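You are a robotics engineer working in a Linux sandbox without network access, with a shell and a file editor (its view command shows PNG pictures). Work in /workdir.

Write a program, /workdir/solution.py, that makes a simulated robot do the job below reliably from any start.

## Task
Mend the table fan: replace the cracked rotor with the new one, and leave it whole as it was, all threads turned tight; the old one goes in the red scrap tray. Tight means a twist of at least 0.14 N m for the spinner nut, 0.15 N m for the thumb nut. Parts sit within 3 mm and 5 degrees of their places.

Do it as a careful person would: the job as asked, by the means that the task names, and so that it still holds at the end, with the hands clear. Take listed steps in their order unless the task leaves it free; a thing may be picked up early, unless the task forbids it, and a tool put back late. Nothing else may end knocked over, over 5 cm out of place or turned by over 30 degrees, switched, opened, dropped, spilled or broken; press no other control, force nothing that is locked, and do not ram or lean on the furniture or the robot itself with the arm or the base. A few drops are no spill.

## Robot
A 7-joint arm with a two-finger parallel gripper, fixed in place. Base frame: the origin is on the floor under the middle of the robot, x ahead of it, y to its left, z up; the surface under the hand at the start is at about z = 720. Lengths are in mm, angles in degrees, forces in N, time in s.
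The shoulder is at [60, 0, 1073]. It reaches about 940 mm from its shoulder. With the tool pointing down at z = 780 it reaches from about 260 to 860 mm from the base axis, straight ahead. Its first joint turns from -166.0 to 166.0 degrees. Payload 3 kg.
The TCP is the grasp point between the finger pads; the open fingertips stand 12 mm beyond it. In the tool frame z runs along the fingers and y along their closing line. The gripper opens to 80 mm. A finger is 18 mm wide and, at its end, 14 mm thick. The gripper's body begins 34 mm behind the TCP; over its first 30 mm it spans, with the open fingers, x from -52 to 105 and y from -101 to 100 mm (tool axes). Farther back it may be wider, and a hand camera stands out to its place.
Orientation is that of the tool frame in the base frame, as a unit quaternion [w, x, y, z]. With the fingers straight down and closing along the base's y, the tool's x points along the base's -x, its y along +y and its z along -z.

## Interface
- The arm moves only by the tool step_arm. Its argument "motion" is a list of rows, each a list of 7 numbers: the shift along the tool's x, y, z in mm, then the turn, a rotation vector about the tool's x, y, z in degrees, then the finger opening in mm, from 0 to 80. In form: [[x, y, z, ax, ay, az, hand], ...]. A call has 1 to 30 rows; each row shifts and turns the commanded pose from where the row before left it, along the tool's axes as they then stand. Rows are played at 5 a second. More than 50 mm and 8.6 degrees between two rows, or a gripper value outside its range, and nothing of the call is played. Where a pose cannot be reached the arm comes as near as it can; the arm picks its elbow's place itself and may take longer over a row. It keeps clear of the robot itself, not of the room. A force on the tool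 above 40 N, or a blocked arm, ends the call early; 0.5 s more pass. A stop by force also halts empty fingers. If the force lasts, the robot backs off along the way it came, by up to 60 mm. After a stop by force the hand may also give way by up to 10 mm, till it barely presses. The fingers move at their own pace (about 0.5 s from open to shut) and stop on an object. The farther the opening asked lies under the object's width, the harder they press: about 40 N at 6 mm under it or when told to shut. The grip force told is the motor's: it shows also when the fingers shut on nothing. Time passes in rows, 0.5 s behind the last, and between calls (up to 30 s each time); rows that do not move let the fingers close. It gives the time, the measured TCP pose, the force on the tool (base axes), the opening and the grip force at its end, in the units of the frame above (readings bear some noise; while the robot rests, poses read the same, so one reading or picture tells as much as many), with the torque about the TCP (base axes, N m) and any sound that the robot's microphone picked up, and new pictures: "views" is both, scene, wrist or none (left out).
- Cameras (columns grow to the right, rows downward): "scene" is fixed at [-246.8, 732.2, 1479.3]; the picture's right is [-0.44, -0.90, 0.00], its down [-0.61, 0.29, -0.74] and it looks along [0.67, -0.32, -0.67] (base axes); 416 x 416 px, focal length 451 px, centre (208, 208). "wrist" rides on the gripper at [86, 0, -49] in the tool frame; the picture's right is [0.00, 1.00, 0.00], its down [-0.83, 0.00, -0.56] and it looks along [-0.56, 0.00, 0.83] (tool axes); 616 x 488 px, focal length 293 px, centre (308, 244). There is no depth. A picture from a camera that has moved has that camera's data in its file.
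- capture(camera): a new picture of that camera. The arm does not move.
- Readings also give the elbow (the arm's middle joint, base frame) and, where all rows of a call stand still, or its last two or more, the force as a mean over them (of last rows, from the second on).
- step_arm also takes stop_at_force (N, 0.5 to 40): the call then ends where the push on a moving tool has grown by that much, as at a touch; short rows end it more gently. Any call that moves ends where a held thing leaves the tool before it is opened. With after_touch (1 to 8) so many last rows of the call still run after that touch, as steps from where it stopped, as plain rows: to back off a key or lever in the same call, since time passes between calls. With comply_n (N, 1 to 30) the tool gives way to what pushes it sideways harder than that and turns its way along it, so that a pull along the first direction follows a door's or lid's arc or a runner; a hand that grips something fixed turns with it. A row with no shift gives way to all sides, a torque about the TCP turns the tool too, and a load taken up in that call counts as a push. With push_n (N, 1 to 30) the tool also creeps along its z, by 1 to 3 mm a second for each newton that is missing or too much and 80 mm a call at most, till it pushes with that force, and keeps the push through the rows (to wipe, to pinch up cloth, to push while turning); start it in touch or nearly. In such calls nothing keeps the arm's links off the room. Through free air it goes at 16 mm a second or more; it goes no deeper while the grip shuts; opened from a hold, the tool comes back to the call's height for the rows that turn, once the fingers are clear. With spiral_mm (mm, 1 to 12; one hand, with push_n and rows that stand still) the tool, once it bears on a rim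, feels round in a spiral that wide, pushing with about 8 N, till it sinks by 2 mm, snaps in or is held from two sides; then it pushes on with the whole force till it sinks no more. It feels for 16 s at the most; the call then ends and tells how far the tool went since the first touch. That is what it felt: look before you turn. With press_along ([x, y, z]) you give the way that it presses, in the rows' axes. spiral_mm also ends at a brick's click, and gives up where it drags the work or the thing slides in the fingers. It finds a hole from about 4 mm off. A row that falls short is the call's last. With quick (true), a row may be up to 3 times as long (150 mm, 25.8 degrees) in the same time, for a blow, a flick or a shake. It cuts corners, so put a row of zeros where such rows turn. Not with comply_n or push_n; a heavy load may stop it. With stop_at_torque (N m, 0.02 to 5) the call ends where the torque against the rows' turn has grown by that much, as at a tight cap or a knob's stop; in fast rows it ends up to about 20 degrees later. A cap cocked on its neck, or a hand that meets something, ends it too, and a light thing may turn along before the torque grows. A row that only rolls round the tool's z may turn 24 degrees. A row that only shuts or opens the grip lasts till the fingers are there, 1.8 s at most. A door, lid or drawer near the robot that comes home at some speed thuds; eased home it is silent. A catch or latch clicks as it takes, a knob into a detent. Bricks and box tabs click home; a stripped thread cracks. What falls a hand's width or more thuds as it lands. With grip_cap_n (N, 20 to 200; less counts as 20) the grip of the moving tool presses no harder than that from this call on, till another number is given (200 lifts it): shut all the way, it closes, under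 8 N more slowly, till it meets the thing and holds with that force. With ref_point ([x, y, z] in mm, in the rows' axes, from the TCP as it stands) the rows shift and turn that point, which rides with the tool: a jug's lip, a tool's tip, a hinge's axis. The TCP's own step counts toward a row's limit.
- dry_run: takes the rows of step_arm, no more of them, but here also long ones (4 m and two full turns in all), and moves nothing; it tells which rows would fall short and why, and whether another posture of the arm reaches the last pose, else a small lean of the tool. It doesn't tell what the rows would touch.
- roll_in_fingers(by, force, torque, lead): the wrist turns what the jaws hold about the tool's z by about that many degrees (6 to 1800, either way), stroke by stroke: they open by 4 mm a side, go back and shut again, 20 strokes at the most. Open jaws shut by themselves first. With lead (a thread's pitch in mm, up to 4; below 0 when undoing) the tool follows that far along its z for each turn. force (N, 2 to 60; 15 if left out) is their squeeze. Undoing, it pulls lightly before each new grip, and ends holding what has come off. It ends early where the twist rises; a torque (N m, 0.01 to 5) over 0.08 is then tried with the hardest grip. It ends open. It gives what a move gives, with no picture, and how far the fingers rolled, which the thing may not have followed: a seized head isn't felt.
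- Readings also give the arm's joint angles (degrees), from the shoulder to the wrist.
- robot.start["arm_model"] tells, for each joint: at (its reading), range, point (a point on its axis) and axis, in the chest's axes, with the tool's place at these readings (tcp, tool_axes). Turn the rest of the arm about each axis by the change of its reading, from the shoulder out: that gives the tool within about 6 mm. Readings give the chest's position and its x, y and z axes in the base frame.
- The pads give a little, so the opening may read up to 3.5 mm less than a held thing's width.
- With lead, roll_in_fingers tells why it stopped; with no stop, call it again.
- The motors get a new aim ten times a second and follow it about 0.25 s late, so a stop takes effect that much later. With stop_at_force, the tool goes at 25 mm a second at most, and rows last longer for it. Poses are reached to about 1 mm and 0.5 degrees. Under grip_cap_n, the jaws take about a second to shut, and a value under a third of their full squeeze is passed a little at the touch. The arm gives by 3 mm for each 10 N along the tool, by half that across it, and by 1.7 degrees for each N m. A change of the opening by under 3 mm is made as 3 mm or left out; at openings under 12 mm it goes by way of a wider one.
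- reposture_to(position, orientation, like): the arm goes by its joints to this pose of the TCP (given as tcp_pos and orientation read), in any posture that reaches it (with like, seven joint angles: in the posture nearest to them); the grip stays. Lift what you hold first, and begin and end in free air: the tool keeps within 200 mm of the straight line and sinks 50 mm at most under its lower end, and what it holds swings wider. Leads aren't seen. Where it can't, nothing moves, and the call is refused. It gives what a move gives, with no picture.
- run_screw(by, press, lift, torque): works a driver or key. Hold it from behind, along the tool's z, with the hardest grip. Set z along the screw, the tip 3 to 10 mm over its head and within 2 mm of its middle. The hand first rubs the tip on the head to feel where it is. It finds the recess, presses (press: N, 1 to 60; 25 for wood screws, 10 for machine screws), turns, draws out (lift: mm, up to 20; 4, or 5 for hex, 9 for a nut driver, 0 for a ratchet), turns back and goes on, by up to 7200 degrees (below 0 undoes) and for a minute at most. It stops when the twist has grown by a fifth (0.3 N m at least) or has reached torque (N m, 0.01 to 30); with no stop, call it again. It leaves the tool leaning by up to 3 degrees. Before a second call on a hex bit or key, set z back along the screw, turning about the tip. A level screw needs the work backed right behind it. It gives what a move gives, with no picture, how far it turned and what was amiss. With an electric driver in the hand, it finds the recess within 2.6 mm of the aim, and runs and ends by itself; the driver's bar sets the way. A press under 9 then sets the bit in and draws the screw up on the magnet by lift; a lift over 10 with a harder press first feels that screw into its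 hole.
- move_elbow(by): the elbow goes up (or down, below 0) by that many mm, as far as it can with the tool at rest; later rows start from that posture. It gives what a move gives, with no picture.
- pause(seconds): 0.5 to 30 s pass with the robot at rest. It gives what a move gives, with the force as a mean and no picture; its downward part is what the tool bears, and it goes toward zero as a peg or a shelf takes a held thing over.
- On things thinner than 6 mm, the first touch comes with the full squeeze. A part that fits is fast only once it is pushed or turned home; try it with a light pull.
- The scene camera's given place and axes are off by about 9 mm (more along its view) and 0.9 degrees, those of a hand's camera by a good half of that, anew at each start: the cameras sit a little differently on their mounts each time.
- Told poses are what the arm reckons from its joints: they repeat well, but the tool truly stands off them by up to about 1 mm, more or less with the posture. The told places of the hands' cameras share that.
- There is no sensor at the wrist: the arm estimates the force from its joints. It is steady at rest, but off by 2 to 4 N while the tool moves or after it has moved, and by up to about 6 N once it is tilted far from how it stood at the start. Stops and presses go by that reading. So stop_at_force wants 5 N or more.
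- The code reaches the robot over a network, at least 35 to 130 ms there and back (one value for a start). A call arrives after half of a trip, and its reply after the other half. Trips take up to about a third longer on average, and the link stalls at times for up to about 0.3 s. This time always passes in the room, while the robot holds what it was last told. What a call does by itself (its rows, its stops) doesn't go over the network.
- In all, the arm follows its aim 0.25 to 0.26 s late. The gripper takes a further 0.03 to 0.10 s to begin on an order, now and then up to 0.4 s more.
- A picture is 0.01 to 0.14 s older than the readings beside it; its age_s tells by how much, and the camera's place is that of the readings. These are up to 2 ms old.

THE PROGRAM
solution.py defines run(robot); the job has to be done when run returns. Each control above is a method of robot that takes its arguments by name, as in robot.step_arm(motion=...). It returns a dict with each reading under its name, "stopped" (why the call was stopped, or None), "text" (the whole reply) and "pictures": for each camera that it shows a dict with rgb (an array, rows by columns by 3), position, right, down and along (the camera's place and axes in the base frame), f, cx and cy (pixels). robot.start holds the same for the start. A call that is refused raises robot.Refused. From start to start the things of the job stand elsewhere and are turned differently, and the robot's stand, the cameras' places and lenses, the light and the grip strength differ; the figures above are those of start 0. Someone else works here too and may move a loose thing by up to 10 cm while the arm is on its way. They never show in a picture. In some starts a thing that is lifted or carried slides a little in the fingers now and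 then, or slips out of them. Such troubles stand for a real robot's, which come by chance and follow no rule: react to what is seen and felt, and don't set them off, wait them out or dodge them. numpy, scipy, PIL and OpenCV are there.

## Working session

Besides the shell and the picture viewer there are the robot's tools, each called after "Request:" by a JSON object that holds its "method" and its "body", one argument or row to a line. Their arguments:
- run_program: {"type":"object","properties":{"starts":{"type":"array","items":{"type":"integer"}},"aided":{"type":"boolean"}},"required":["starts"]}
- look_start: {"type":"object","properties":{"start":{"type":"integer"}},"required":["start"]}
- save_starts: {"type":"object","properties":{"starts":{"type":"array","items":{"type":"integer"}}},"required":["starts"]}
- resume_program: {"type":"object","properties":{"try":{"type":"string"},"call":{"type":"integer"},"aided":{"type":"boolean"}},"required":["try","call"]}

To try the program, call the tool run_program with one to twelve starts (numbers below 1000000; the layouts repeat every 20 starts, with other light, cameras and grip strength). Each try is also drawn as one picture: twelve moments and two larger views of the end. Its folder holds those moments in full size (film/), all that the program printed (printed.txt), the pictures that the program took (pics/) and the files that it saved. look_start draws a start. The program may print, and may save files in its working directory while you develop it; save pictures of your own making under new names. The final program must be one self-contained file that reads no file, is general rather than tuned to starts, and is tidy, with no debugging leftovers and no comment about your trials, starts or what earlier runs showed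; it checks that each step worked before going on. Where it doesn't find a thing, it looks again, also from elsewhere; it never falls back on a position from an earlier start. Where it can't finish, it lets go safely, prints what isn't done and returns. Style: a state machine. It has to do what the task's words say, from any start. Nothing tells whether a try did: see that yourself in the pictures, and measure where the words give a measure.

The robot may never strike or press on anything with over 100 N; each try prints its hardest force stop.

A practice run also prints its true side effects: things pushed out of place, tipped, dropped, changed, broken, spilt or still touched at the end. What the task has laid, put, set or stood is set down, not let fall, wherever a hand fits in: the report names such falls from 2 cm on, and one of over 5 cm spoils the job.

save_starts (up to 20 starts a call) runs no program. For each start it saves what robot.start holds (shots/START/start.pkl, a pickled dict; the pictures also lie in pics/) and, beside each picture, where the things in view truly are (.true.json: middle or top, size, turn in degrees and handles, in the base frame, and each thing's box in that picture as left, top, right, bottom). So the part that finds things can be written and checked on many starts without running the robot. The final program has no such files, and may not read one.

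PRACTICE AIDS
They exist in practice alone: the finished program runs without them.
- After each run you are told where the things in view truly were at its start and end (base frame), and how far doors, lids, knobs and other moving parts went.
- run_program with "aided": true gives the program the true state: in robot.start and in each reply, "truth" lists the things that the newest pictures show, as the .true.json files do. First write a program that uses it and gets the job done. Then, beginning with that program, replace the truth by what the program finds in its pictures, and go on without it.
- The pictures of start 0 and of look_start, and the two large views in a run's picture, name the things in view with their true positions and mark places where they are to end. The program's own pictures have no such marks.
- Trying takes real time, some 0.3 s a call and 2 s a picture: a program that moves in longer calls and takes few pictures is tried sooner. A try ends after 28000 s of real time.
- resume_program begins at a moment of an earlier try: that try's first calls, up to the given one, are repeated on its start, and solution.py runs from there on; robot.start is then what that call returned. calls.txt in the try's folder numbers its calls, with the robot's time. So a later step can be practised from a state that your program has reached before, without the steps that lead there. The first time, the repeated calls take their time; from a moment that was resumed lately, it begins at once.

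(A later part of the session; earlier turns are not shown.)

Request:
{"method": "run_program", "body": {
  "starts": [408,403,409]
}}

```text
start 408: the program ran to its end; ended at 1499 s after 739 calls; force stops 0; side effects: none; picture: runs/027_start408/film.png
truly, at the start (base frame, mm): new rotor middle [245.0, 678.0, 739.0], turned -51.0 degrees; front grille middle [457.0, 485.0, 875.0], turned -45.0 degrees; spinner nut middle [449.0, 477.0, 856.0], turned -45.0 degrees; thumb nut middle [530.0, 558.0, 867.0], turned -45.0 degrees; thumb nut middle [339.0, 507.0, 867.0], turned -45.0 degrees; thumb nut middle [479.0, 367.0, 867.0], turned -45.0 degrees; cracked rotor middle [453.0, 479.0, 827.0], turned -45.0 degrees; fan scrap top [621.0, 274.0, 724.0], turned -52.0 degrees; teal table fan middle [458.0, 486.0, 794.0], turned -45.0 degrees; red scrap tray middle [621.0, 274.0, 737.0], turned -52.0 degrees
truly, at the end (base frame, mm): new rotor middle [449.0, 482.0, 827.0], turned 0.0 degrees; front grille middle [455.0, 487.0, 875.0], turned -45.0 degrees; spinner nut middle [447.0, 478.0, 856.0], turned 156.0 degrees; thumb nut middle [528.0, 558.0, 867.0], turned -149.0 degrees; thumb nut middle [337.0, 508.0, 867.0], turned -20.0 degrees; thumb nut middle [476.0, 368.0, 867.0], turned 142.0 degrees; cracked rotor middle [623.0, 270.0, 743.0], turned -117.0 degrees; fan scrap top [621.0, 274.0, 724.0], turned -52.0 degrees; teal table fan middle [455.0, 486.0, 794.0], turned -45.0 degrees; leaflet middle [635.0, 669.0, 853.0], turned -46.0 degrees; red scrap tray middle [621.0, 274.0, 737.0], turned -52.0 degrees
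A spinner nut is in its seat, turned tight with 0.26 N m.
Setback: the part has slipped out of the fingers.
A thumb nut is in its seat, turned tight with 0.38 N m.
A thumb nut is in its seat, turned tight with 0.36 N m.
A thumb nut is in its seat, turned tight with 0.39 N m.
The fan has its new rotor and is closed tight; the cracked rotor lies in the tray.

start 403: the program ran to its end; ended at 1558 s after 817 calls; force stops 0; side effects: none; picture: runs/027_start403/film.png
truly, at the start (base frame, mm): new rotor middle [328.0, 637.0, 739.0], turned 143.0 degrees; front grille middle [493.0, 450.0, 875.0], turned -45.0 degrees; spinner nut middle [484.0, 442.0, 856.0], turned -45.0 degrees; thumb nut middle [565.0, 523.0, 867.0], turned -45.0 degrees; thumb nut middle [374.0, 471.0, 867.0], turned -45.0 degrees; thumb nut middle [514.0, 332.0, 867.0], turned -45.0 degrees; cracked rotor middle [489.0, 443.0, 827.0], turned -45.0 degrees; fan scrap top [696.0, 252.0, 724.0], turned -16.0 degrees
truly, at the end (base frame, mm): new rotor middle [484.0, 437.0, 827.0], turned -168.0 degrees; front grille middle [493.0, 450.0, 875.0], turned -44.0 degrees; spinner nut middle [485.0, 442.0, 856.0], turned 155.0 degrees; thumb nut middle [563.0, 524.0, 867.0], turned -121.0 degrees; thumb nut middle [374.0, 468.0, 867.0], turned -74.0 degrees; thumb nut middle [517.0, 332.0, 867.0], turned -92.0 degrees; cracked rotor middle [699.0, 250.0, 743.0], turned -115.0 degrees; fan scrap top [696.0, 252.0, 724.0], turned -16.0 degrees; teal table fan middle [493.0, 450.0, 794.0], turned -44.0 degrees; leaflet middle [632.0, 763.0, 853.0], turned -38.0 degrees; red scrap tray middle [696.0, 252.0, 737.0], turned -16.0 degrees
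A spinner nut is in its seat, turned tight with 0.31 N m.
A thumb nut is in its seat, turned tight with 0.35 N m.
A thumb nut is in its seat, turned tight with 0.38 N m.
Setback: the thumb nut does not come tight.
A thumb nut is in its seat, turned tight with 0.26 N m.
The fan has its new rotor and is closed tight; the cracked rotor lies in the tray.

start 409: the program ran to its end; ended at 1628 s after 819 calls; force stops 0; side effects: none; picture: runs/027_start409/film.png
truly, at the start (base frame, mm): new rotor middle [129.0, 598.0, 739.0], turned 58.0 degrees; front grille middle [422.0, 379.0, 875.0], turned -45.0 degrees; spinner nut middle [414.0, 371.0, 856.0], turned -45.0 degrees; thumb nut middle [494.0, 452.0, 867.0], turned -45.0 degrees; thumb nut middle [304.0, 401.0, 867.0], turned -45.0 degrees; thumb nut middle [443.0, 261.0, 867.0], turned -45.0 degrees; cracked rotor middle [418.0, 373.0, 827.0], turned -45.0 degrees; fan scrap top [747.0, 235.0, 724.0], turned -27.0 degrees; teal table fan middle [422.0, 380.0, 794.0], turned -45.0 degrees; red scrap tray middle [747.0, 235.0, 737.0], turned -27.0 degrees
truly, at the end (base frame, mm): new rotor middle [408.0, 369.0, 827.0], turned 104.0 degrees; front grille middle [420.0, 377.0, 875.0], turned -45.0 degrees; spinner nut middle [412.0, 368.0, 856.0], turned -175.0 degrees; thumb nut middle [494.0, 448.0, 867.0], turned 173.0 degrees; thumb nut middle [302.0, 399.0, 867.0], turned -54.0 degrees; thumb nut middle [441.0, 258.0, 867.0], turned -108.0 degrees; cracked rotor middle [751.0, 231.0, 743.0], turned -128.0 degrees; fan scrap top [747.0, 235.0, 724.0], turned -27.0 degrees; teal table fan middle [421.0, 377.0, 794.0], turned -46.0 degrees; leaflet middle [528.0, 657.0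, 853.0], turned -44.0 degrees
Setback: the tray is not seen where it was.
Setback: the part has slipped out of the fingers.
A spinner nut is in its seat, turned tight with 0.37 N m.
A thumb nut is in its seat, turned tight with 0.27 N m.
Setback: the thumb nut does not come tight.
A thumb nut is in its seat, turned tight with 0.27 N m.
A thumb nut is in its seat, turned tight with 0.31 N m.
The fan has its new rotor and is closed tight; the cracked rotor lies in the tray.
```

```bash
cd /workdir; for s in 403 408 409; do echo == $s; grep -n "= wrench\|!!\|^TIGHTEN" runs/027_start$s/log.txt | awk '{printf "%s; ", $0} END {print ""}' | sed 's/  */ /g; s/[0-9]*: = wrench//g'; done
```

```text
== 403
 0.02;  -0.02;  -0.02;  -0.01; 813:TIGHTEN #367 rt2073 spinner nut THREAD > FAN;  0.03;  0.03;  -0.01;  0.20;  0.31;  0.58; 1067:TIGHTEN #483 rt3089 thumb nut THREAD > FAN;  0.37;  0.35; 1209:TIGHTEN #545 rt3684 thumb nut THREAD > FAN;  -0.03;  0.04;  -0.01;  0.00;  0.12;  0.38;  0.43; 1408:TIGHTEN #636 rt4558 thumb nut THREAD > FAN;  -0.01;  -0.02;  -0.01;  0.04;  0.00;  -0.01;  0.00;  -0.01;  -0.02;  -0.03;  0.02;  0.33;  0.06;  0.17;  0.42;  0.04;  0.16;  0.14;  0.23;  0.15; 1661:!! tighten: Trouble the thumb nut does not come tight; 1687:TIGHTEN #779 rt5546 thumb nut THREAD > FAN;  0.20;  0.09;  0.15;  0.45;  0.26; 
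== 408
 0.01;  -0.03;  -0.03;  -0.08; 810:TIGHTEN #365 rt2065 spinner nut THREAD > FAN;  0.26;  0.45; 913:!! put_on: Slipped the part has slipped out of the fingers; 1074:TIGHTEN #502 rt3232 thumb nut THREAD > FAN;  -0.01;  -0.02;  0.01;  0.03;  0.25;  0.38;  0.49; 1311:TIGHTEN #611 rt4150 thumb nut THREAD > FAN;  0.05;  0.43;  0.36; 1459:TIGHTEN #678 rt4900 thumb nut THREAD > FAN;  -0.01;  -0.02;  -0.01;  0.01;  0.04;  0.03;  0.20;  0.39;  0.51; 
== 409
 -0.01;  -0.04;  0.17;  0.02; 577:!! set_down: Trouble the tray is not seen where it was; 626:!! pick_up: Slipped the part has slipped out of the fingers; 878:TIGHTEN #412 rt2365 spinner nut THREAD > FAN;  0.08;  0.37;  0.47; 1069:TIGHTEN #497 rt3218 thumb nut THREAD > FAN;  0.40;  0.23;  0.16;  0.40;  0.19;  0.27; 1253:TIGHTEN #583 rt3902 thumb nut THREAD > FAN;  -0.03;  0.06;  -0.02;  0.05;  0.00;  -0.02;  -0.02;  -0.01;  -0.02;  0.03;  -0.02;  0.01;  -0.02;  0.22;  0.21;  0.48;  0.20;  0.23;  0.34;  0.24; 1501:!! tighten: Trouble the thumb nut does not come tight; 1527:TIGHTEN #721 rt4948 thumb nut THREAD > FAN;  0.22;  0.17;  0.31;  0.17;  0.27; 1692:TIGHTEN #795 rt5728 thumb nut THREAD > FAN;  0.21;  0.31;  0.37; 
```

View /workdir/runs/027_start409/film.png

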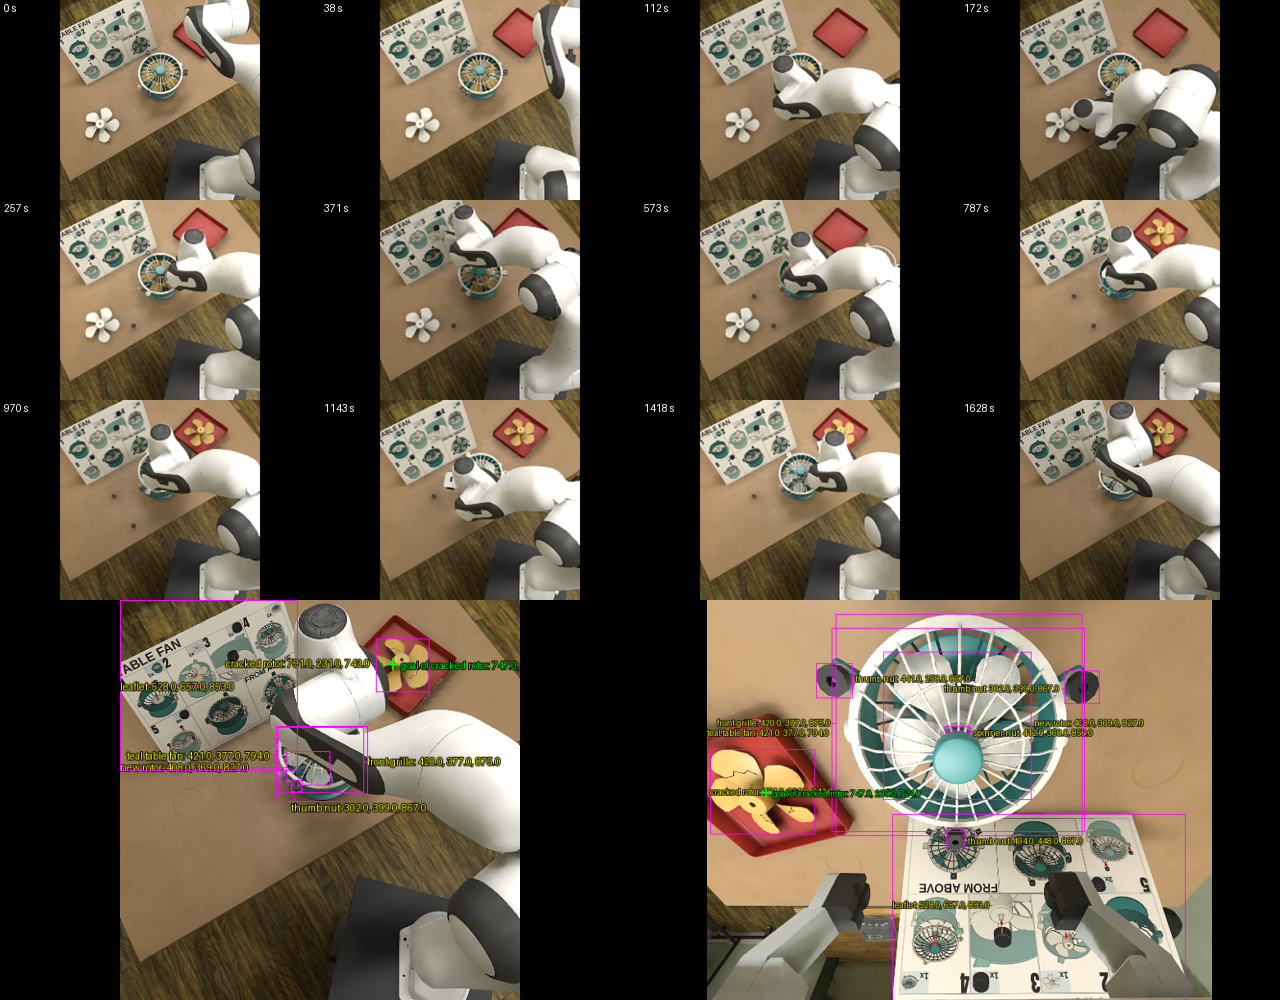

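```bash
cd /workdir && sed -n '1345,1412p' runs/027_start403/log.txt | cut -c1-200; echo ...; sed -n '1545,1740p' runs/027_start403/log.txt | grep -v "fit \|LOOK" | cut -c1-210
```

```text
  #614 1267s 1r [562.2 522.0 883.0   0.0  -0.1  42.5] F [-0.6  1.0 -1.4] Tz-0.08 w28.7 ff0.1  
  #615 1268s LOOK206 [562.2 522.0 883.0   0.0  -0.1  42.5] F [-0.6  0.9 -1.4] Tz-0.08 w28.7 ff0.1  
      fit follow_fan grille [485.3 438.7 854.8   0.0  -0.0  47.2] 0.91
      fit rise_on_thread nut [-0.0 -0.4  0.8  0.0  0.0  0.0] 0.33
      fit rise_on_thread nut [-0.1 -0.2  5.1  0.0  0.0  0.0] 0.90
      fit rise_on_thread nut [-0.1 -0.2  5.1  0.0  0.0  0.0] 0.90
    = rise_on_thread 5.07
  #616 1270s 7rf [561.7 521.7 883.9   0.1   0.2  95.3] F [-0.4  1.1 -0.7] Tz-0.12 w28.7 ff0.0  
  #617 1281s 30rt [561.9 521.9 883.1   0.0   0.0  95.6] F [0.4 0.0 1.0] Tz-0.23 w29.0 ff0.0  
  #618 1282s LOOK207 [562.0 521.7 882.9   0.0   0.0  95.1] F [ 0.5 -0.3  1.1] Tz-0.16 w29.0 ff0.1  
      fit follow_fan grille [485.2 439.2 854.8   0.0  -0.0  46.9] 0.88
      fit rise_on_thread nut [-0.1 -0.1 -1.2  0.0  0.0  0.0] 0.28
      fit rise_on_thread nut [-0.2 -0.0  4.3  0.0  0.0  0.0] 0.89
      fit rise_on_thread nut [-0.2 -0.0  4.4  0.0  0.0  0.0] 0.89
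    = rise_on_thread 4.34
  #619 1284s 30rt [562.2 521.7 882.9   0.3   0.3  33.6] F [ 0.2  0.3 -0.3] Tz-0.13 w22.0 ff36.9  STOP stopped in row 5: the torque grew by the amount asked; the commanded pose i
  #620 1284s 1r [562.2 521.7 882.8   0.3   0.3  34.1] F [ 0.3  0.1 -1.3] Tz-0.06 w29.0 ff0.1  
  #621 1285s LOOK208 [562.2 521.8 882.9   0.3   0.2  34.1] F [ 0.4  0.1 -1.4] Tz-0.06 w29.0 ff0.0  
      fit follow_fan grille [485.2 439.4 854.8   0.0  -0.1  46.9] 0.81
      fit rise_on_thread nut [-0.0 -0.2 -0.0  0.0  0.0  0.0] 0.31
      fit rise_on_thread nut [-0.1 -0.2  4.1  0.0  0.0  0.0] 0.90
      fit rise_on_thread nut [-0.1 -0.2  4.1  0.0  0.0  0.0] 0.90
    = rise_on_thread 4.13
  #622 1288s 8rf [562.4 521.8 882.9  -0.2   0.1  94.8] F [ 0.3  0.3 -1.1] Tz-0.03 w29.0 ff0.0  
  #623 1297s 30rt [562.9 521.5 882.1  -0.2  -0.2  94.9] F [-0.5  0.6  0.3] Tz0.0 w28.7 ff0.1  
  #624 1298s LOOK209 [562.7 521.6 881.9  -0.2  -0.2  94.5] F [-0.1  0.7  0.1] Tz0.01 w28.7 ff0.0  
      fit follow_fan grille [485.3 439.4 854.8   0.0  -0.0  46.8] 0.91
      fit rise_on_thread nut [-0.2 -0.1  3.4  0.0  0.0  0.0] 0.97
      fit rise_on_thread nut [-0.2 -0.1  3.5  0.0  0.0  0.0] 0.97
      fit rise_on_thread nut [-0.2 -0.1  3.5  0.0  0.0  0.0] 0.97
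    = rise_on_thread 3.45
  #625 1307s 30rt [562.6 522.0 880.3  -0.2  -0.1  94.9] F [-0.1 -0.6  0.6] Tz0.02 w28.7 ff0.1  
  #626 1307s LOOK210 [562.6 522.0 880.2  -0.2  -0.2  94.5] F [ 0.2 -0.8  0.1] Tz0.07 w28.7 ff0.0  
      fit follow_fan grille [485.4 439.8 854.7   0.0   0.0  46.7] 0.94
      fit rise_on_thread nut [-0.2 -0.1  2.7  0.0  0.0  0.0] 0.97
      fit rise_on_thread nut [-0.2 -0.1  2.7  0.0  0.0  0.0] 0.97
      fit rise_on_thread nut [-0.1 -0.1  4.8  0.0  0.0  0.0] 0.36
    = rise_on_thread 2.71
  #627 1308s 1rf [562.5 521.9 882.9   0.1   0.2  94.9] F [ 0.8 -0.6 -1.2] Tz-0.16 w28.7 ff0.0  
  #628 1317s 30rt [562.3 521.4 882.3   0.2   0.1  88.1] F [-0.5  0.0  0.2] Tz0.01 w20.6 ff36.2  STOP stopped in row 23: the torque grew by the amount asked; the commanded pose 
  #629 1319s 1r [562.2 521.4 882.3   0.3   0.2  87.8] F [-0.7 -0.2 -0.5] Tz0.0 w28.7 ff0.0  
  #630 1320s LOOK211 [562.2 521.4 882.3   0.3   0.2  87.8] F [-0.7 -0.1 -0.5] Tz0.0 w28.7 ff0.0  
      fit follow_fan grille [485.1 439.8 854.7   0.0   0.0  46.7] 0.91
      fit rise_on_thread nut [-0.2 -0.0  2.1  0.0  0.0  0.0] 0.96
      fit rise_on_thread nut [-0.2 -0.0  2.2  0.0  0.0  0.0] 0.96
      fit rise_on_thread nut [-0.1 -0.4  4.5  0.0  0.0  0.0] 0.36
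    = rise_on_thread 2.14
  #631 1320s 1rf [562.2 521.6 882.6   0.0  -0.3  94.9] F [1.1 0.2 1.0] Tz0.03 w28.7 ff0.1  
  #632 1329s 30rt [563.1 521.3 881.6  -0.1  -0.1  95.3] F [-0.2  0.4  0.8] Tz-0.09 w29.3 ff0.0  
  #633 1330s LOOK212 [562.3 521.6 881.4  -0.1  -0.1  95.0] F [0.7 0.1 0.2] Tz-0.09 w29.3 ff0.0  
      fit follow_fan grille [485.0 439.8 854.9   0.0   0.0  46.7] 0.92
      fit rise_on_thread nut [-0.1  0.1  1.3  0.0  0.0  0.0] 0.96
      fit rise_on_thread nut [-0.1  0.1  1.3  0.0  0.0  0.0] 0.96
      fit rise_on_thread nut [-0.0  0.6  6.2  0.0  0.0  0.0] 0.35
    = rise_on_thread 1.33
  #634 1332s 30rt [562.0 521.9 881.2  -0.1  -0.1  20.1] F [-0.8  2.4 -0.1] Tz-0.06 w21.5 ff36.3  STOP stopped in row 5: the torque grew by the amount asked; the commanded pose i
  #635 1333s 1r [562.1 521.9 881.2  -0.1  -0.1  20.1] F [ 0.4  1.9 -0.2] Tz-0.08 w29.3 ff0.1  
  #636 1334s LOOK213 [562.0 521.9 881.2  -0.1  -0.1  20.1] F [ 0.3  1.9 -0.2] Tz-0.09 w29.3 ff0.1  
      fit follow_fan grille [485.3 440.0 854.7   0.0  -0.0  46.7] 0.86
      fit rise_on_thread nut [-0.1 -0.4  1.1  0.0  0.0  0.0] 0.97
      fit rise_on_thread nut [-0.1 -0.3  1.1  0.0  0.0  0.0] 0.97
      fit rise_on_thread nut [-0.0 -0.7  6.2  0.0  0.0  0.0] 0.24
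    = rise_on_thread 1.12
TIGHTEN #636 rt4558 thumb nut THREAD > FAN
  #637 1336s 7rf [562.2 521.7 877.9  -0.1   0.1  68.9] F [1.1 0.0 1.1] Tz0.0 w29.3 ff0.1  
  #638 1338s 1r [562.2 521.9 877.8  -0.0   0.3  68.8] F [ 1.4 -0.3  1.2] Tz0.02 w21.8 ff36.4  
  #639 1340s 10rt [562.1 521.9 877.8   0.1   0.0  28.2] F [ 0.2  0.4 -0.3] Tz-0.04 w21.8 ff36.8  
  #640 1341s 1r [562.1 521.9 877.8   0.1   0.0  28.4] F [ 0.7  0.1 -0.3] Tz-0.03 w28.7 ff0.1  
...
  #707 1433s 1r [563.2 523.3 877.9  -0.2   0.0  68.9] F [0.7 1.6 0.5] Tz0.06 w20.6 ff37.0  
  #708 1435s 10rt [563.1 523.1 877.9  -0.0   0.1  50.3] F [ 0.2 -0.5  0.5] Tz-0.15 w20.6 ff36.8  STOP stopped in row 6: the torque grew by the amount asked; the commanded pose i
  #709 1437s 3r [563.2 523.1 877.9  -0.0   0.1  42.7] F [0.4 0.4 1.5] Tz0.36 w20.6 ff36.7  
  #710 1438s 1r [563.2 523.0 877.9  -0.0   0.1  41.8] F [-0.1  1.1  1.2] Tz0.03 w28.7 ff0.1  
  #711 1438s 1rf [563.4 523.5 882.9  -0.1  -0.0  46.8] F [-0.2  0.1 -1.1] Tz-0.13 w28.7 ff0.2  
    = wrench 0.33
    = rise_on_thread -0.09
  #713 1441s 3rf [563.6 523.0 877.2  -0.3  -0.0  68.4] F [-0.3  0.8  0.4] Tz0.18 w28.7 ff0.0  
  #714 1442s 1r [563.6 523.0 877.1  -0.2   0.0  68.2] F [-0.1  0.7  0.5] Tz0.09 w22.0 ff36.5  
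  #715 1443s 10rt [563.5 523.0 877.1  -0.2   0.1  64.4] F [ 0.2  0.3 -0.4] Tz-0.22 w22.0 ff37.3  STOP stopped in row 2: the torque grew by the amount asked; the commanded pose i
  #716 1444s 3r [563.4 522.9 877.1  -0.2   0.0  55.9] F [ 0.7  0.3 -1.3] Tz0.09 w21.5 ff36.4  
  #717 1445s 1r [563.4 522.9 877.1  -0.2   0.0  55.9] F [ 0.7  0.4 -1.3] Tz0.03 w28.7 ff0.2  
  #718 1446s 2rf [563.3 523.0 882.4  -0.0   0.1  46.3] F [ 0.2  0.0 -1.7] Tz-0.13 w28.7 ff0.1  
    = wrench 0.06
    = rise_on_thread -0.09
  #720 1448s 3rf [563.2 522.7 877.3   0.3  -0.2  68.4] F [ 0.0 -0.1 -0.7] Tz0.07 w28.7 ff0.1  
  #721 1449s 1r [563.4 523.0 877.2   0.2  -0.1  68.2] F [ 0.2 -0.1 -0.6] Tz0.19 w22.0 ff36.7  
  #722 1450s 10rt [563.3 523.0 877.2   0.2  -0.1  66.3] F [1.9 0.7 0.3] Tz-0.21 w22.0 ff37.3  STOP stopped in row 2: the torque grew by the amount asked; the commanded pose i
  #723 1451s 3r [563.4 523.0 877.2   0.2  -0.1  57.7] F [1.8 0.7 0.6] Tz0.14 w21.8 ff37.5  
  #724 1453s 1r [563.4 523.0 877.2   0.2  -0.1  57.7] F [2.1 1.1 0.4] Tz-0.03 w28.7 ff0.0  
  #725 1454s 2rf [563.6 522.8 881.5  -0.2  -0.1  46.1] F [1.2 0.5 0.4] Tz-0.07 w28.7 ff0.1  
    = wrench 0.17
    = rise_on_thread -0.07
  #727 1456s 3rf [563.3 523.1 877.3   0.2   0.1  68.7] F [-0.2  0.0  0.2] Tz0.2 w28.7 ff0.2  
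  #728 1457s 1r [563.3 523.2 877.2   0.2   0.3  68.7] F [-0.1  0.0  0.6] Tz0.22 w22.0 ff36.9  
  #729 1460s 10rt [563.3 523.2 877.2   0.5   0.1  42.8] F [1.7 1.0 0.2] Tz-0.32 w20.6 ff36.8  STOP stopped in row 8: the torque grew by the amount asked; the commanded pose i
  #730 1461s 3r [563.5 523.3 877.2   0.3  -0.3  35.5] F [ 0.6 -0.2  0.2] Tz0.49 w20.6 ff37.2  
  #731 1462s 1r [563.5 523.4 877.3   0.3  -0.3  34.3] F [-0.1  0.4 -0.1] Tz0.07 w28.7 ff0.1  
  #732 1463s 2rf [563.1 523.7 881.2   0.1   0.3  46.5] F [ 0.6 -0.4 -0.4] Tz0.08 w28.7 ff0.0  
    = wrench 0.42
    = rise_on_thread -0.01
  #734 1465s 3rf [563.4 523.4 878.2  -0.1   0.1  68.5] F [-0.1  0.2 -0.2] Tz-0.08 w28.7 ff0.1  
  #735 1466s 1r [563.4 523.4 877.9  -0.1   0.1  68.4] F [ 0.1 -0.3  2.0] Tz0.08 w21.8 ff37.4  
  #736 1468s 10rt [563.2 523.0 877.8  -0.1   0.1  61.7] F [-0.6 -0.2  1.1] Tz-0.18 w22.0 ff37.0  STOP stopped in row 3: the torque grew by the amount asked; the commanded pose i
  #737 1469s 3r [563.2 522.9 877.8  -0.1   0.1  53.2] F [-0.3  0.5 -0.4] Tz-0.11 w21.8 ff36.6  
  #738 1470s 1r [563.1 523.0 877.8  -0.1   0.1  53.2] F [-0.6  0.3 -0.4] Tz-0.15 w28.7 ff0.1  
  #739 1471s 1rf [563.4 522.6 881.4  -0.2   0.1  46.4] F [-0.7  1.1 -0.9] Tz0.13 w28.7 ff0.0  
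    = wrench 0.04
    = rise_on_thread -0.05
  #741 1473s 3rf [563.3 522.8 877.3   0.3  -0.2  68.2] F [-0.2  0.4  0.2] Tz0.04 w28.7 ff0.1  
  #742 1474s 1r [563.5 522.8 877.1   0.3  -0.2  68.1] F [ 0.4  0.7 -0.1] Tz0.02 w21.8 ff37.0  
  #743 1475s 10rt [563.4 522.7 877.1   0.3  -0.1  65.4] F [-1.0 -1.4 -0.1] Tz-0.11 w22.0 ff36.9  STOP stopped in row 3: the torque grew by the amount asked; the commanded pose i
  #744 1476s 3r [563.3 522.8 877.1   0.2  -0.1  57.2] F [ 1.8 -0.4 -1.6] Tz0.24 w22.0 ff37.3  
  #745 1477s 1r [563.3 522.8 877.1   0.2  -0.1  56.5] F [ 0.8  0.0 -1.7] Tz0.08 w29.0 ff0.1  
  #746 1478s 2rf [563.5 523.0 882.2  -0.2  -0.1  46.7] F [ 0.9  0.1 -0.9] Tz-0.28 w29.0 ff0.2  
    = wrench 0.16
    = rise_on_thread -0.07
  #748 1480s 3rf [563.2 523.2 877.5   0.2   0.3  68.4] F [ 0.2 -0.1  0.3] Tz-0.06 w29.0 ff0.1  
  #749 1481s 1r [563.4 523.2 877.5   0.2   0.3  68.2] F [0.7 0.2 0.1] Tz-0.08 w21.8 ff37.1  
  #750 1482s 10rt [563.3 523.1 877.5   0.2  -0.0  62.7] F [ 1.1  0.6 -0.9] Tz-0.14 w22.0 ff36.8  STOP stopped in row 3: the torque grew by the amount asked; the commanded pose i
  #751 1484s 3r [563.3 523.2 877.4   0.2  -0.0  54.2] F [ 2.8 -0.1  0.0] Tz0.14 w22.0 ff37.2  
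  #752 1485s 1r [563.3 523.2 877.4   0.2  -0.0  54.1] F [ 2.7  0.3 -0.2] Tz0.0 w29.0 ff0.0  
  #753 1485s 1rf [563.4 522.9 881.9   0.2  -0.2  46.4] F [ 0.4  1.8 -2.4] Tz-0.2 w29.0 ff0.1  
    = wrench 0.14
    = rise_on_thread -0.09
  #755 1488s 3rf [563.4 523.2 878.4  -0.1   0.3  68.2] F [0.2 0.0 0.8] Tz-0.01 w29.0 ff0.0  
  #756 1489s 1r [563.4 523.1 878.4  -0.1   0.3  68.2] F [ 0.0 -0.4  1.4] Tz0.02 w21.8 ff36.5  
  #757 1490s 10rt [563.4 523.2 878.4  -0.1   0.2  67.3] F [-0.6  1.2  0.4] Tz-0.1 w22.0 ff37.4  STOP stopped in row 2: the torque grew by the amount asked; the commanded pose i
  #758 1491s 3r [563.3 523.0 878.3  -0.2   0.1  58.9] F [ 1.1 -1.0  0.8] Tz0.31 w22.0 ff36.6  
  #759 1492s 1r [563.3 523.1 878.3  -0.2   0.0  58.3] F [ 1.0 -0.1  0.1] Tz0.08 w29.0 ff0.1  
  #760 1493s 2rf [563.4 523.1 882.0  -0.0   0.1  46.5] F [-0.3  0.6 -2.0] Tz-0.23 w29.0 ff0.0  
    = wrench 0.23
    = rise_on_thread -0.07
  #762 1495s 3rf [563.3 522.9 877.3  -0.3  -0.0  68.7] F [1.1 0.2 1.0] Tz-0.03 w29.0 ff0.0  
  #763 1496s 1r [563.4 522.8 877.3  -0.2   0.0  68.2] F [1.5 0.1 0.7] Tz0.01 w21.8 ff37.3  
  #764 1497s 10rt [563.3 522.8 877.3  -0.2   0.1  64.2] F [ 0.4  0.6 -0.4] Tz-0.16 w22.0 ff37.1  STOP stopped in row 3: the torque grew by the amount asked; the commanded pose i
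  #765 1498s 3r [563.2 522.7 877.3  -0.2   0.1  55.8] F [ 0.9 -0.3 -1.7] Tz0.28 w22.0 ff36.3  
  #766 1500s 1r [563.2 522.8 877.3  -0.2   0.2  55.2] F [ 0.5 -0.6 -1.2] Tz0.13 w29.0 ff0.1  
  #767 1500s 2rf [563.2 522.9 881.8  -0.1   0.2  46.5] F [ 1.2 -1.0 -1.0] Tz-0.02 w29.0 ff0.1  
    = wrench 0.15
    = rise_on_thread -0.06
!! tighten: Trouble the thumb nut does not come tight
BACK_OFF #768 rt5501 thumb nut THREAD > FAN
  #769 1502s 1r [563.1 522.9 881.6  -0.2   0.1  46.5] F [ 1.2 -1.0 -0.7] Tz-0.01 w29.0 ff0.1  
  #770 1504s 5rf [563.3 523.2 906.8  -0.0   0.1  46.5] F [ 0.8  0.1 -2.2] Tz-0.18 w29.0 ff0.1  
  #771 1505s 1r [563.1 522.9 924.2  -0.0   0.1  46.5] F [ 1.5 -0.1 -2.7] Tz-0.06 w29.0 ff0.1  
CHOOSE #771 rt5510 thumb nut THREAD > FAN
SCREW_ON #771 rt5510 thumb nut THREAD > FAN
  #772 1507s 6r [564.2 523.7 923.8   0.2  -0.3  94.8] F [ 0.5  2.0 -0.4] Tz-0.08 w29.0 ff0.1  
  #774 1510s 9rf [564.1 523.5 883.4  -0.4  -0.1  94.5] F [0.6 0.1 0.3] Tz0.15 w29.0 ff0.0  
    = rise_on_thread -0.07
  #776 1512s 1rf [563.9 523.9 881.8   0.2   0.3  94.5] F [-0.1 -0.4 -0.5] Tz-0.02 w29.0 ff0.1  
  #777 1513s 30rt [563.8 523.6 881.7   0.4   0.2  81.2] F [ 0.0 -0.2 -1.5] Tz-0.17 w20.6 ff35.6  STOP stopped in row 3: the torque grew by the amount asked; the commanded pose i
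  #778 1514s 1r [563.8 523.6 881.7   0.3   0.1  81.4] F [-0.6  0.3 -1.5] Tz0.0 w29.3 ff0.0  
    = rise_on_thread -0.08
TIGHTEN #779 rt5546 thumb nut THREAD > FAN
  #780 1516s 2rf [563.5 524.3 877.7   0.3   0.1  68.0] F [1.5 1.0 0.5] Tz0.1 w29.3 ff0.0  
  #781 1517s 1r [563.5 523.4 877.1   0.3   0.1  68.1] F [ 1.5  1.5 -0.4] Tz0.19 w21.8 ff37.4  
  #782 1518s 10rt [563.4 523.3 877.1   0.3  -0.1  67.2] F [ 1.4  0.2 -0.5] Tz-0.09 w22.0 ff37.6  STOP stopped in row 2: the torque grew by the amount asked; the commanded pose i
  #783 1519s 3r [563.5 523.4 877.1   0.4  -0.2  59.2] F [-0.1 -0.1 -0.6] Tz0.25 w22.0 ff36.7  
  #784 1520s 1r [563.4 523.4 877.1   0.4  -0.2  58.6] F [ 0.0  0.9 -0.6] Tz0.05 w29.0 ff0.3  
  #785 1522s 2rf [563.5 523.9 882.0  -0.0   0.1  46.3] F [-0.1  0.5 -0.2] Tz0.02 w29.0 ff0.1  
    = wrench 0.20
    = rise_on_thread -0.10
  #787 1524s 3rf [563.3 523.4 877.4  -0.3  -0.0  68.4] F [ 0.9  0.4 -1.9] Tz-0.08 w29.0 ff0.0  
  #788 1525s 1r [563.3 523.2 877.3  -0.2   0.0  68.2] F [ 0.9  0.0 -1.9] Tz-0.11 w21.8 ff36.7  
  #789 1526s 10rt [563.3 523.2 877.3  -0.2   0.0  67.2] F [-0.4  0.0 -0.5] Tz-0.09 w21.8 ff36.8  STOP stopped in row 2: the torque grew by the amount asked; the commanded pose i
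  #790 1527s 3r [563.2 523.2 877.3  -0.1   0.1  58.7] F [2.1 1.0 0.1] Tz0.11 w22.0 ff37.1  
  #791 1528s 1r [563.2 523.2 877.3  -0.1   0.1  58.6] F [ 1.5  1.2 -0.2] Tz0.02 w29.0 ff0.1  
  #792 1529s 2rf [563.5 523.4 881.7  -0.0   0.1  46.2] F [ 0.7  0.5 -1.4] Tz-0.15 w29.0 ff0.0  
    = wrench 0.09
    = rise_on_thread -0.11
  #794 1531s 3rf [563.3 523.6 878.2  -0.3  -0.0  68.2] F [ 0.2 -0.7  0.6] Tz0.15 w29.0 ff0.2  
  #795 1532s 1r [563.4 523.5 878.3  -0.1  -0.1  68.2] F [ 0.1 -0.5  0.6] Tz0.3 w21.8 ff37.0  
  #796 1533s 10rt [563.4 523.5 878.3  -0.2   0.0  67.7] F [ 0.3 -0.2  0.3] Tz0.0 w21.8 ff37.3  STOP stopped in row 2: the torque grew by the amount asked; the commanded pose i
  #797 1534s 3r [563.4 523.4 878.3  -0.1   0.1  59.3] F [ 0.7  0.3 -0.1] Tz0.19 w22.0 ff37.2  
  #798 1535s 1r [563.4 523.5 878.3  -0.1   0.1  58.7] F [ 1.2 -0.1 -0.2] Tz0.04 w29.0 ff0.1  
  #799 1536s 2rf [563.6 523.6 882.2  -0.0   0.1  46.5] F [ 1.0  0.6 -0.9] Tz-0.18 w29.0 ff0.0  
    = wrench 0.15
    = rise_on_thread -0.10
  #801 1538s 3rf [563.4 523.8 877.1  -0.3  -0.0  68.8] F [1.4 0.3 0.0] Tz0.13 w29.0 ff0.0  
  #802 1539s 1r [563.7 523.5 876.8  -0.3  -0.0  68.4] F [ 2.2  0.1 -0.1] Tz0.03 w21.8 ff37.4  
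  #803 1542s 10rt [563.6 523.4 876.9  -0.1   0.1  29.1] F [ 2.2 -0.2  0.3] Tz0.45 w21.2 ff36.4  
  #804 1543s 1r [563.6 523.5 877.0  -0.1   0.1  28.5] F [ 1.7 -0.1  0.1] Tz0.0 w29.3 ff0.1  
  #805 1544s 3rf [563.7 523.8 882.5   0.2  -0.2  46.7] F [ 1.7  0.4 -0.8] Tz-0.19 w29.3 ff0.1  
    = wrench 0.45
    = rise_on_thread -0.08
  #807 1547s 3rf [563.8 524.0 877.2  -0.1  -0.1  68.4] F [ 0.3 -0.1  0.8] Tz0.1 w29.3 ff0.2  
  #808 1548s 1r [564.1 523.8 877.2   0.1  -0.1  68.2] F [ 0.7 -0.5  0.8] Tz0.27 w21.8 ff37.6  
```

```bash
cd /workdir && sed -n '566,660p' runs/027_start409/log.txt | cut -c1-200
```

```text
      fit look  [ -0.6   0.5 -38.0   0.2   0.2 -53.8] 0.92
CHOOSE #261 rt1486 cracked rotor HAND > TRAY
SET_DOWN #261 rt1486 cracked rotor HAND > TRAY
  #262 626s 22r [655.0 273.5 952.5  -0.3  -0.6  38.8] F [ 0.1  0.1 -0.4] Tz-0.04 w42.6 ff37.1  
  #263 628s 5r [653.3 272.7 828.2   0.2  -0.4  38.8] F [ 0.3  1.4 -0.6] Tz-0.14 w42.6 ff37.4  
  #264 629s 5r [745.5 235.2 829.2   0.2   0.2  19.2] F [-0.4 -0.3 -3.0] Tz-0.14 w42.6 ff36.9  
  #265 630s 1r [746.1 235.3 816.6  -0.6  -0.6  19.3] F [-1.5  0.6 -1.3] Tz-0.07 w42.6 ff36.8  
  #266 631s LOOK90 [745.8 235.4 816.1  -0.5  -0.5  19.2] F [-1.4  0.6 -1.1] Tz-0.07 w42.6 ff37.1  
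      fit look  [ -0.2  -0.1 -37.8   0.2   0.2 -53.9] 0.89
      fit look  [ -0.2  -0.1 -37.8   0.2   0.2 -53.9] 0.90
      fit set_down tray [746.5 235.4 718.7  -0.0   0.1  63.4] 0.57
!! set_down: Trouble the tray is not seen where it was
BACK_OFF #266 rt1518 cracked rotor HAND > TRAY
  #267 633s 5rf [745.6 234.8 840.8  -0.5  -0.5  19.2] F [-0.8  0.2 -1.3] Tz-0.15 w42.6 ff37.1  
  #268 634s 3r [745.8 234.9 951.5  -0.5  -0.5  19.2] F [-0.8  2.2 -2.1] Tz-0.03 w42.6 ff37.6  
CHOOSE #268 rt1528 cracked rotor HAND > TRAY
SET_DOWN #268 rt1528 cracked rotor HAND > TABLE
  #269 636s 5r [745.7 235.6 828.7  -0.5  -0.7  19.2] F [ 0.8 -1.0 -1.0] Tz0.04 w42.6 ff37.2  
  #270 638s 5r [666.4 276.3 828.2  -0.1  -0.2  19.6] F [-1.3 -1.3 -0.5] Tz-0.01 w42.6 ff36.8  
  #271 639s 5r [665.8 278.1 950.5  -0.6  -0.3  19.6] F [-0.1  0.2 -2.6] Tz-0.16 w42.6 ff36.7  
  #273 650s 45r [189.1 529.0 948.9  -0.4  -0.2  23.0] F [ 2.2  0.5 -2.2] Tz-0.2 w42.6 ff36.5  
  #274 651s 5r [188.5 529.5 828.9   0.0  -0.6  22.8] F [-1.8 -1.9 -1.9] Tz-0.1 w42.6 ff37.4  
  #275 655s 14r [-49.4 655.2 828.0  -0.2  -0.5  24.6] F [ 0.4 -0.4 -1.8] Tz-0.13 w42.6 ff37.2  
  #276 656s 1r [-50.0 655.3 812.2   0.1  -0.1  24.6] F [ 0.7 -1.3 -1.1] Tz-0.09 w42.6 ff37.2  
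  #277 656s LOOK91 [-49.9 655.3 812.3   0.1   0.0  24.6] F [ 0.5 -1.1 -1.5] Tz-0.01 w42.6 ff36.7  
      fit look  [ -0.4   0.1 -38.0   0.3   0.3 -53.9] 0.94
      fit look  [ -0.4   0.1 -38.0   0.3   0.3 -53.9] 0.94
  #278 659s 10rf [-49.3 655.7 764.3  -0.2  -0.5  24.5] F [-1.1 -0.2 -0.3] Tz-0.04 w42.6 ff36.4  
  #279 662s 9rf [-50.5 655.6 756.5  -0.2  -0.5  24.5] F [-0.9 -0.1  0.2] Tz0.03 w42.6 ff36.6  STOP stopped in row 9: the force on the tool changed by as much as was asked; th
  #280 663s LOOK92 [-50.4 655.6 756.5  -0.2  -0.5  24.5] F [-1.0 -0.2  0.3] Tz0.03 w42.6 ff37.1  
      fit look  [ -0.5   0.1 -38.1   0.3   0.4 -54.0] 0.94
      fit look  [ -0.5   0.1 -38.1   0.3   0.4 -54.0] 0.95
  #281 664s 1r [-50.3 654.6 756.4  -0.2  -0.5  24.5] F [-0.5  0.6  0.2] Tz-0.05 w55.6 ff0.0  
  #282 665s 2r [-49.3 654.7 809.3  -0.2  -0.5  24.6] F [-1.4 -1.8 -0.4] Tz-0.07 w55.6 ff0.1  
  #283 666s LOOK93 [-49.3 654.9 809.0  -0.4  -0.5  24.5] F [-1.4 -1.7  0.1] Tz-0.15 w55.6 ff0.1  
      fit follow  [-50.6 655.0 719.0   0.0   0.0 -29.4] 0.99
CHOOSE #283 rt1619 cracked rotor TABLE > TABLE
FIND_TRAY #283 rt1619 cracked rotor TABLE > TRAY
  #284 667s 4r [-48.6 654.6 983.5  -0.3  -0.4  24.5] F [-0.3 -0.2 -1.7] Tz-0.15 w55.6 ff0.1  
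  #285 672s 20r [714.7 223.2 983.5   0.1   0.2  19.0] F [-0.6  0.2 -0.9] Tz-0.21 w55.6 ff0.1  
  #286 673s 1r [716.5 226.5 983.8   0.2  -0.3  19.0] F [-1.2  0.1  0.1] Tz0.01 w55.6 ff0.0  
  #287 674s LOOK94 [716.4 226.4 984.0   0.2  -0.3  19.0] F [-1.0  0.2  0.0] Tz0.01 w55.6 ff0.0  
      find red [(array([747.1, 234.6, 717.9,  -0.0,   0.2,  63.4]), 1.0)]
CHOOSE #287 rt1635 cracked rotor TABLE > TRAY
PICK_UP #287 rt1635 cracked rotor TABLE > TRAY
  #288 680s 20r [-48.5 657.9 921.7  -0.2   0.1  24.5] F [ 1.5 -0.3 -0.3] Tz-0.08 w59.7 ff0.0  
  #289 680s 1r [-50.5 655.4 923.1  -0.2   0.1  24.5] F [ 1.3  0.7 -1.8] Tz-0.12 w59.7 ff0.0  
  #290 681s LOOK95 [-50.6 655.5 923.0  -0.2   0.1  24.5] F [ 1.2  0.6 -1.8] Tz-0.12 w59.7 ff0.0  
      fit follow  [-50.7 654.8 719.2   0.0   0.0 -29.4] 1.00
  #291 683s 3r [-50.2 655.5 789.6   0.3   0.1  24.5] F [ 0.8  0.7 -1.3] Tz-0.04 w59.7 ff0.0  
  #292 683s LOOK96 [-50.3 655.0 789.5   0.5  -0.2  24.5] F [ 0.9  1.2 -0.5] Tz-0.1 w59.7 ff0.1  
      fit follow  [-50.6 654.9 718.9   0.0   0.0 -29.4] 0.99
  #293 686s 7rf [-51.2 654.8 756.9   0.1   0.0  24.5] F [0.5 1.3 1.0] Tz-0.16 w59.7 ff0.1  
  #294 686s LOOK97 [-51.0 654.7 757.0   0.1   0.0  24.5] F [0.6 1.2 1.0] Tz-0.15 w59.7 ff0.0  
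      fit follow  [-50.2 654.9 718.6   0.0   0.0 -29.5] 0.94
      fit reach_onto_table  [-50.4 654.9 718.7   0.0   0.0 -29.5] 0.97
  #295 688s 1r [-50.8 654.7 756.1   0.1   0.0  24.5] F [0.4 1.4 1.2] Tz-0.02 w42.6 ff37.3  
  #296 689s LOOK98 [-50.8 654.7 756.1   0.1   0.1  24.5] F [0.2 1.3 1.1] Tz-0.02 w42.6 ff37.4  
      fit pick_up  [  0.3  -0.0 -37.7  -0.2  -0.1 -54.0] 0.93
  #297 690s 2r [-50.9 655.2 828.3  -0.2  -0.2  24.5] F [-0.3 -0.7 -1.6] Tz0.0 w0.0 ff5.3  STOP stopped in row 2: the held thing left the tool; the commanded pose is now t
!! pick_up: Slipped the part has slipped out of the fingers
BACK_OFF #297 rt1671 cracked rotor UNKNOWN > TRAY
  #298 691s 1r [-50.9 655.1 828.3  -0.3  -0.2  24.6] F [-0.4 -0.6 -0.8] Tz0.06 w50.3 ff0.1  
  #299 693s 5rf [-51.2 655.2 853.7  -0.3  -0.1  24.5] F [ 0.8  0.6 -1.7] Tz-0.07 w50.3 ff0.0  
  #300 694s 2r [-50.6 654.8 922.9  -0.3  -0.1  24.6] F [ 0.2  0.6 -3.9] Tz-0.1 w50.3 ff0.1  
CHOOSE #300 rt1678 cracked rotor UNKNOWN > TRAY
SEARCH #300 rt1678 cracked rotor UNKNOWN > TRAY
  #301 695s 3r [ -50.5  654.8 1019.5   -0.2   -0.0   24.6] F [-0.8 -0.7 -1.1] Tz-0.15 w60.3 ff0.0  
  #302 698s 10r [ -45.0  625.8 1019.3   -0.1   -0.1   99.9] F [-1.3  0.7 -1.2] Tz-0.14 w60.3 ff0.0  
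  #303 699s LOOK99 [ -45.3  625.9 1019.6   -0.1   -0.1   99.7] F [-1.4  0.4 -1.4] Tz-0.13 w60.3 ff0.1  
  #304 709s 2r [-126.9  631.0 1018.7   -0.1   -0.2  106.0] F [-1.3 -1.7 -1.2] Tz-0.01 w60.3 ff0.1  
  #305 710s LOOK100 [-127.6  630.9 1018.8   -0.1   -0.1  106.6] F [-0.4 -0.5 -1.8] Tz-0.02 w60.3 ff0.1  
  #306 711s 4r [  44.2  657.1 1019.6   -0.0    0.3   91.1] F [-1.3  0.2 -2.1] Tz-0.16 w60.3 ff0.1  
  #307 712s LOOK101 [  44.2  657.1 1019.4   -0.0    0.2   91.1] F [-0.6 -0.1 -1.9] Tz-0.2 w60.3 ff0.0  
  #308 713s 2r [ -41.3  644.0 1019.2    0.0   -0.3   99.0] F [ 1.7  0.1 -1.3] Tz-0.05 w60.3 ff0.0  
  #309 714s LOOK102 [ -41.3  644.0 1019.2    0.0   -0.2   99.0] F [ 1.5 -1.3 -0.9] Tz0.02 w60.3 ff0.1  
      fit locate_wide  [-46.3 673.8 720.1   0.2   0.2  31.0] 1.00
CHOOSE #309 rt1726 cracked rotor TABLE > TRAY
PICK_UP #309 rt1726 cracked rotor TABLE > TRAY
  #310 716s 10r [-46.8 674.2 923.4   0.2   0.4  24.2] F [ 0.0 -0.4 -0.6] Tz0.03 w60.3 ff0.0  
  #311 717s LOOK103 [-46.5 673.9 923.2   0.2   0.4  24.4] F [ 0.2 -0.6 -0.6] Tz0.02 w60.3 ff0.1  
      fit follow  [-46.6 674.4 719.3   0.0   0.0 -41.0] 1.00
  #312 719s 3r [-46.5 674.2 789.9   0.0  -0.1  25.0] F [ 0.0 -0.2 -1.0] Tz-0.17 w60.3 ff0.1  
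  #313 720s LOOK104 [-46.3 673.8 789.5   0.0  -0.1  25.0] F [-0.1 -0.5 -0.9] Tz-0.11 w60.3 ff0.1  
      fit follow  [-46.3 674.3 718.8   0.0   0.0 -41.0] 0.98
  #314 722s 7rf [-46.7 674.8 756.5  -0.1  -0.1  24.4] F [1.3 0.4 0.6] Tz-0.12 w60.3 ff0.1  
  #315 722s LOOK105 [-46.6 674.8 756.7   0.0  -0.1  24.4] F [1.3 0.4 0.5] Tz-0.09 w60.3 ff0.1  
      fit follow  [-46.2 674.2 718.5   0.0   0.0 -41.1] 0.94
      fit reach_onto_table  [-46.2 674.3 718.5   0.0   0.0 -41.1] 0.97
  #316 724s 1r [-46.6 674.8 756.7  -0.1  -0.2  24.4] F [1.2 0.5 0.5] Tz-0.11 w42.1 ff37.4  
  #317 725s LOOK106 [-46.6 674.8 756.7  -0.1  -0.2  24.4] F [1.2 0.5 0.5] Tz-0.12 w42.1 ff36.8  
      fit pick_up  [ -0.1  -0.2 -38.2   0.2   0.2 -65.3] 0.94
  #318 726s 2r [-46.3 673.7 828.5  -0.1  -0.1  24.4] F [-1.5 -1.6 -1.8] Tz0.03 w42.1 ff36.7  
  #319 727s LOOK107 [-46.6 674.0 828.6  -0.1  -0.1  24.4] F [-1.6 -1.3 -2.4] Tz0.05 w42.1 ff37.2  
      fit look  [ -0.0   0.1 -38.1   0.2   0.1 -65.3] 0.89
```

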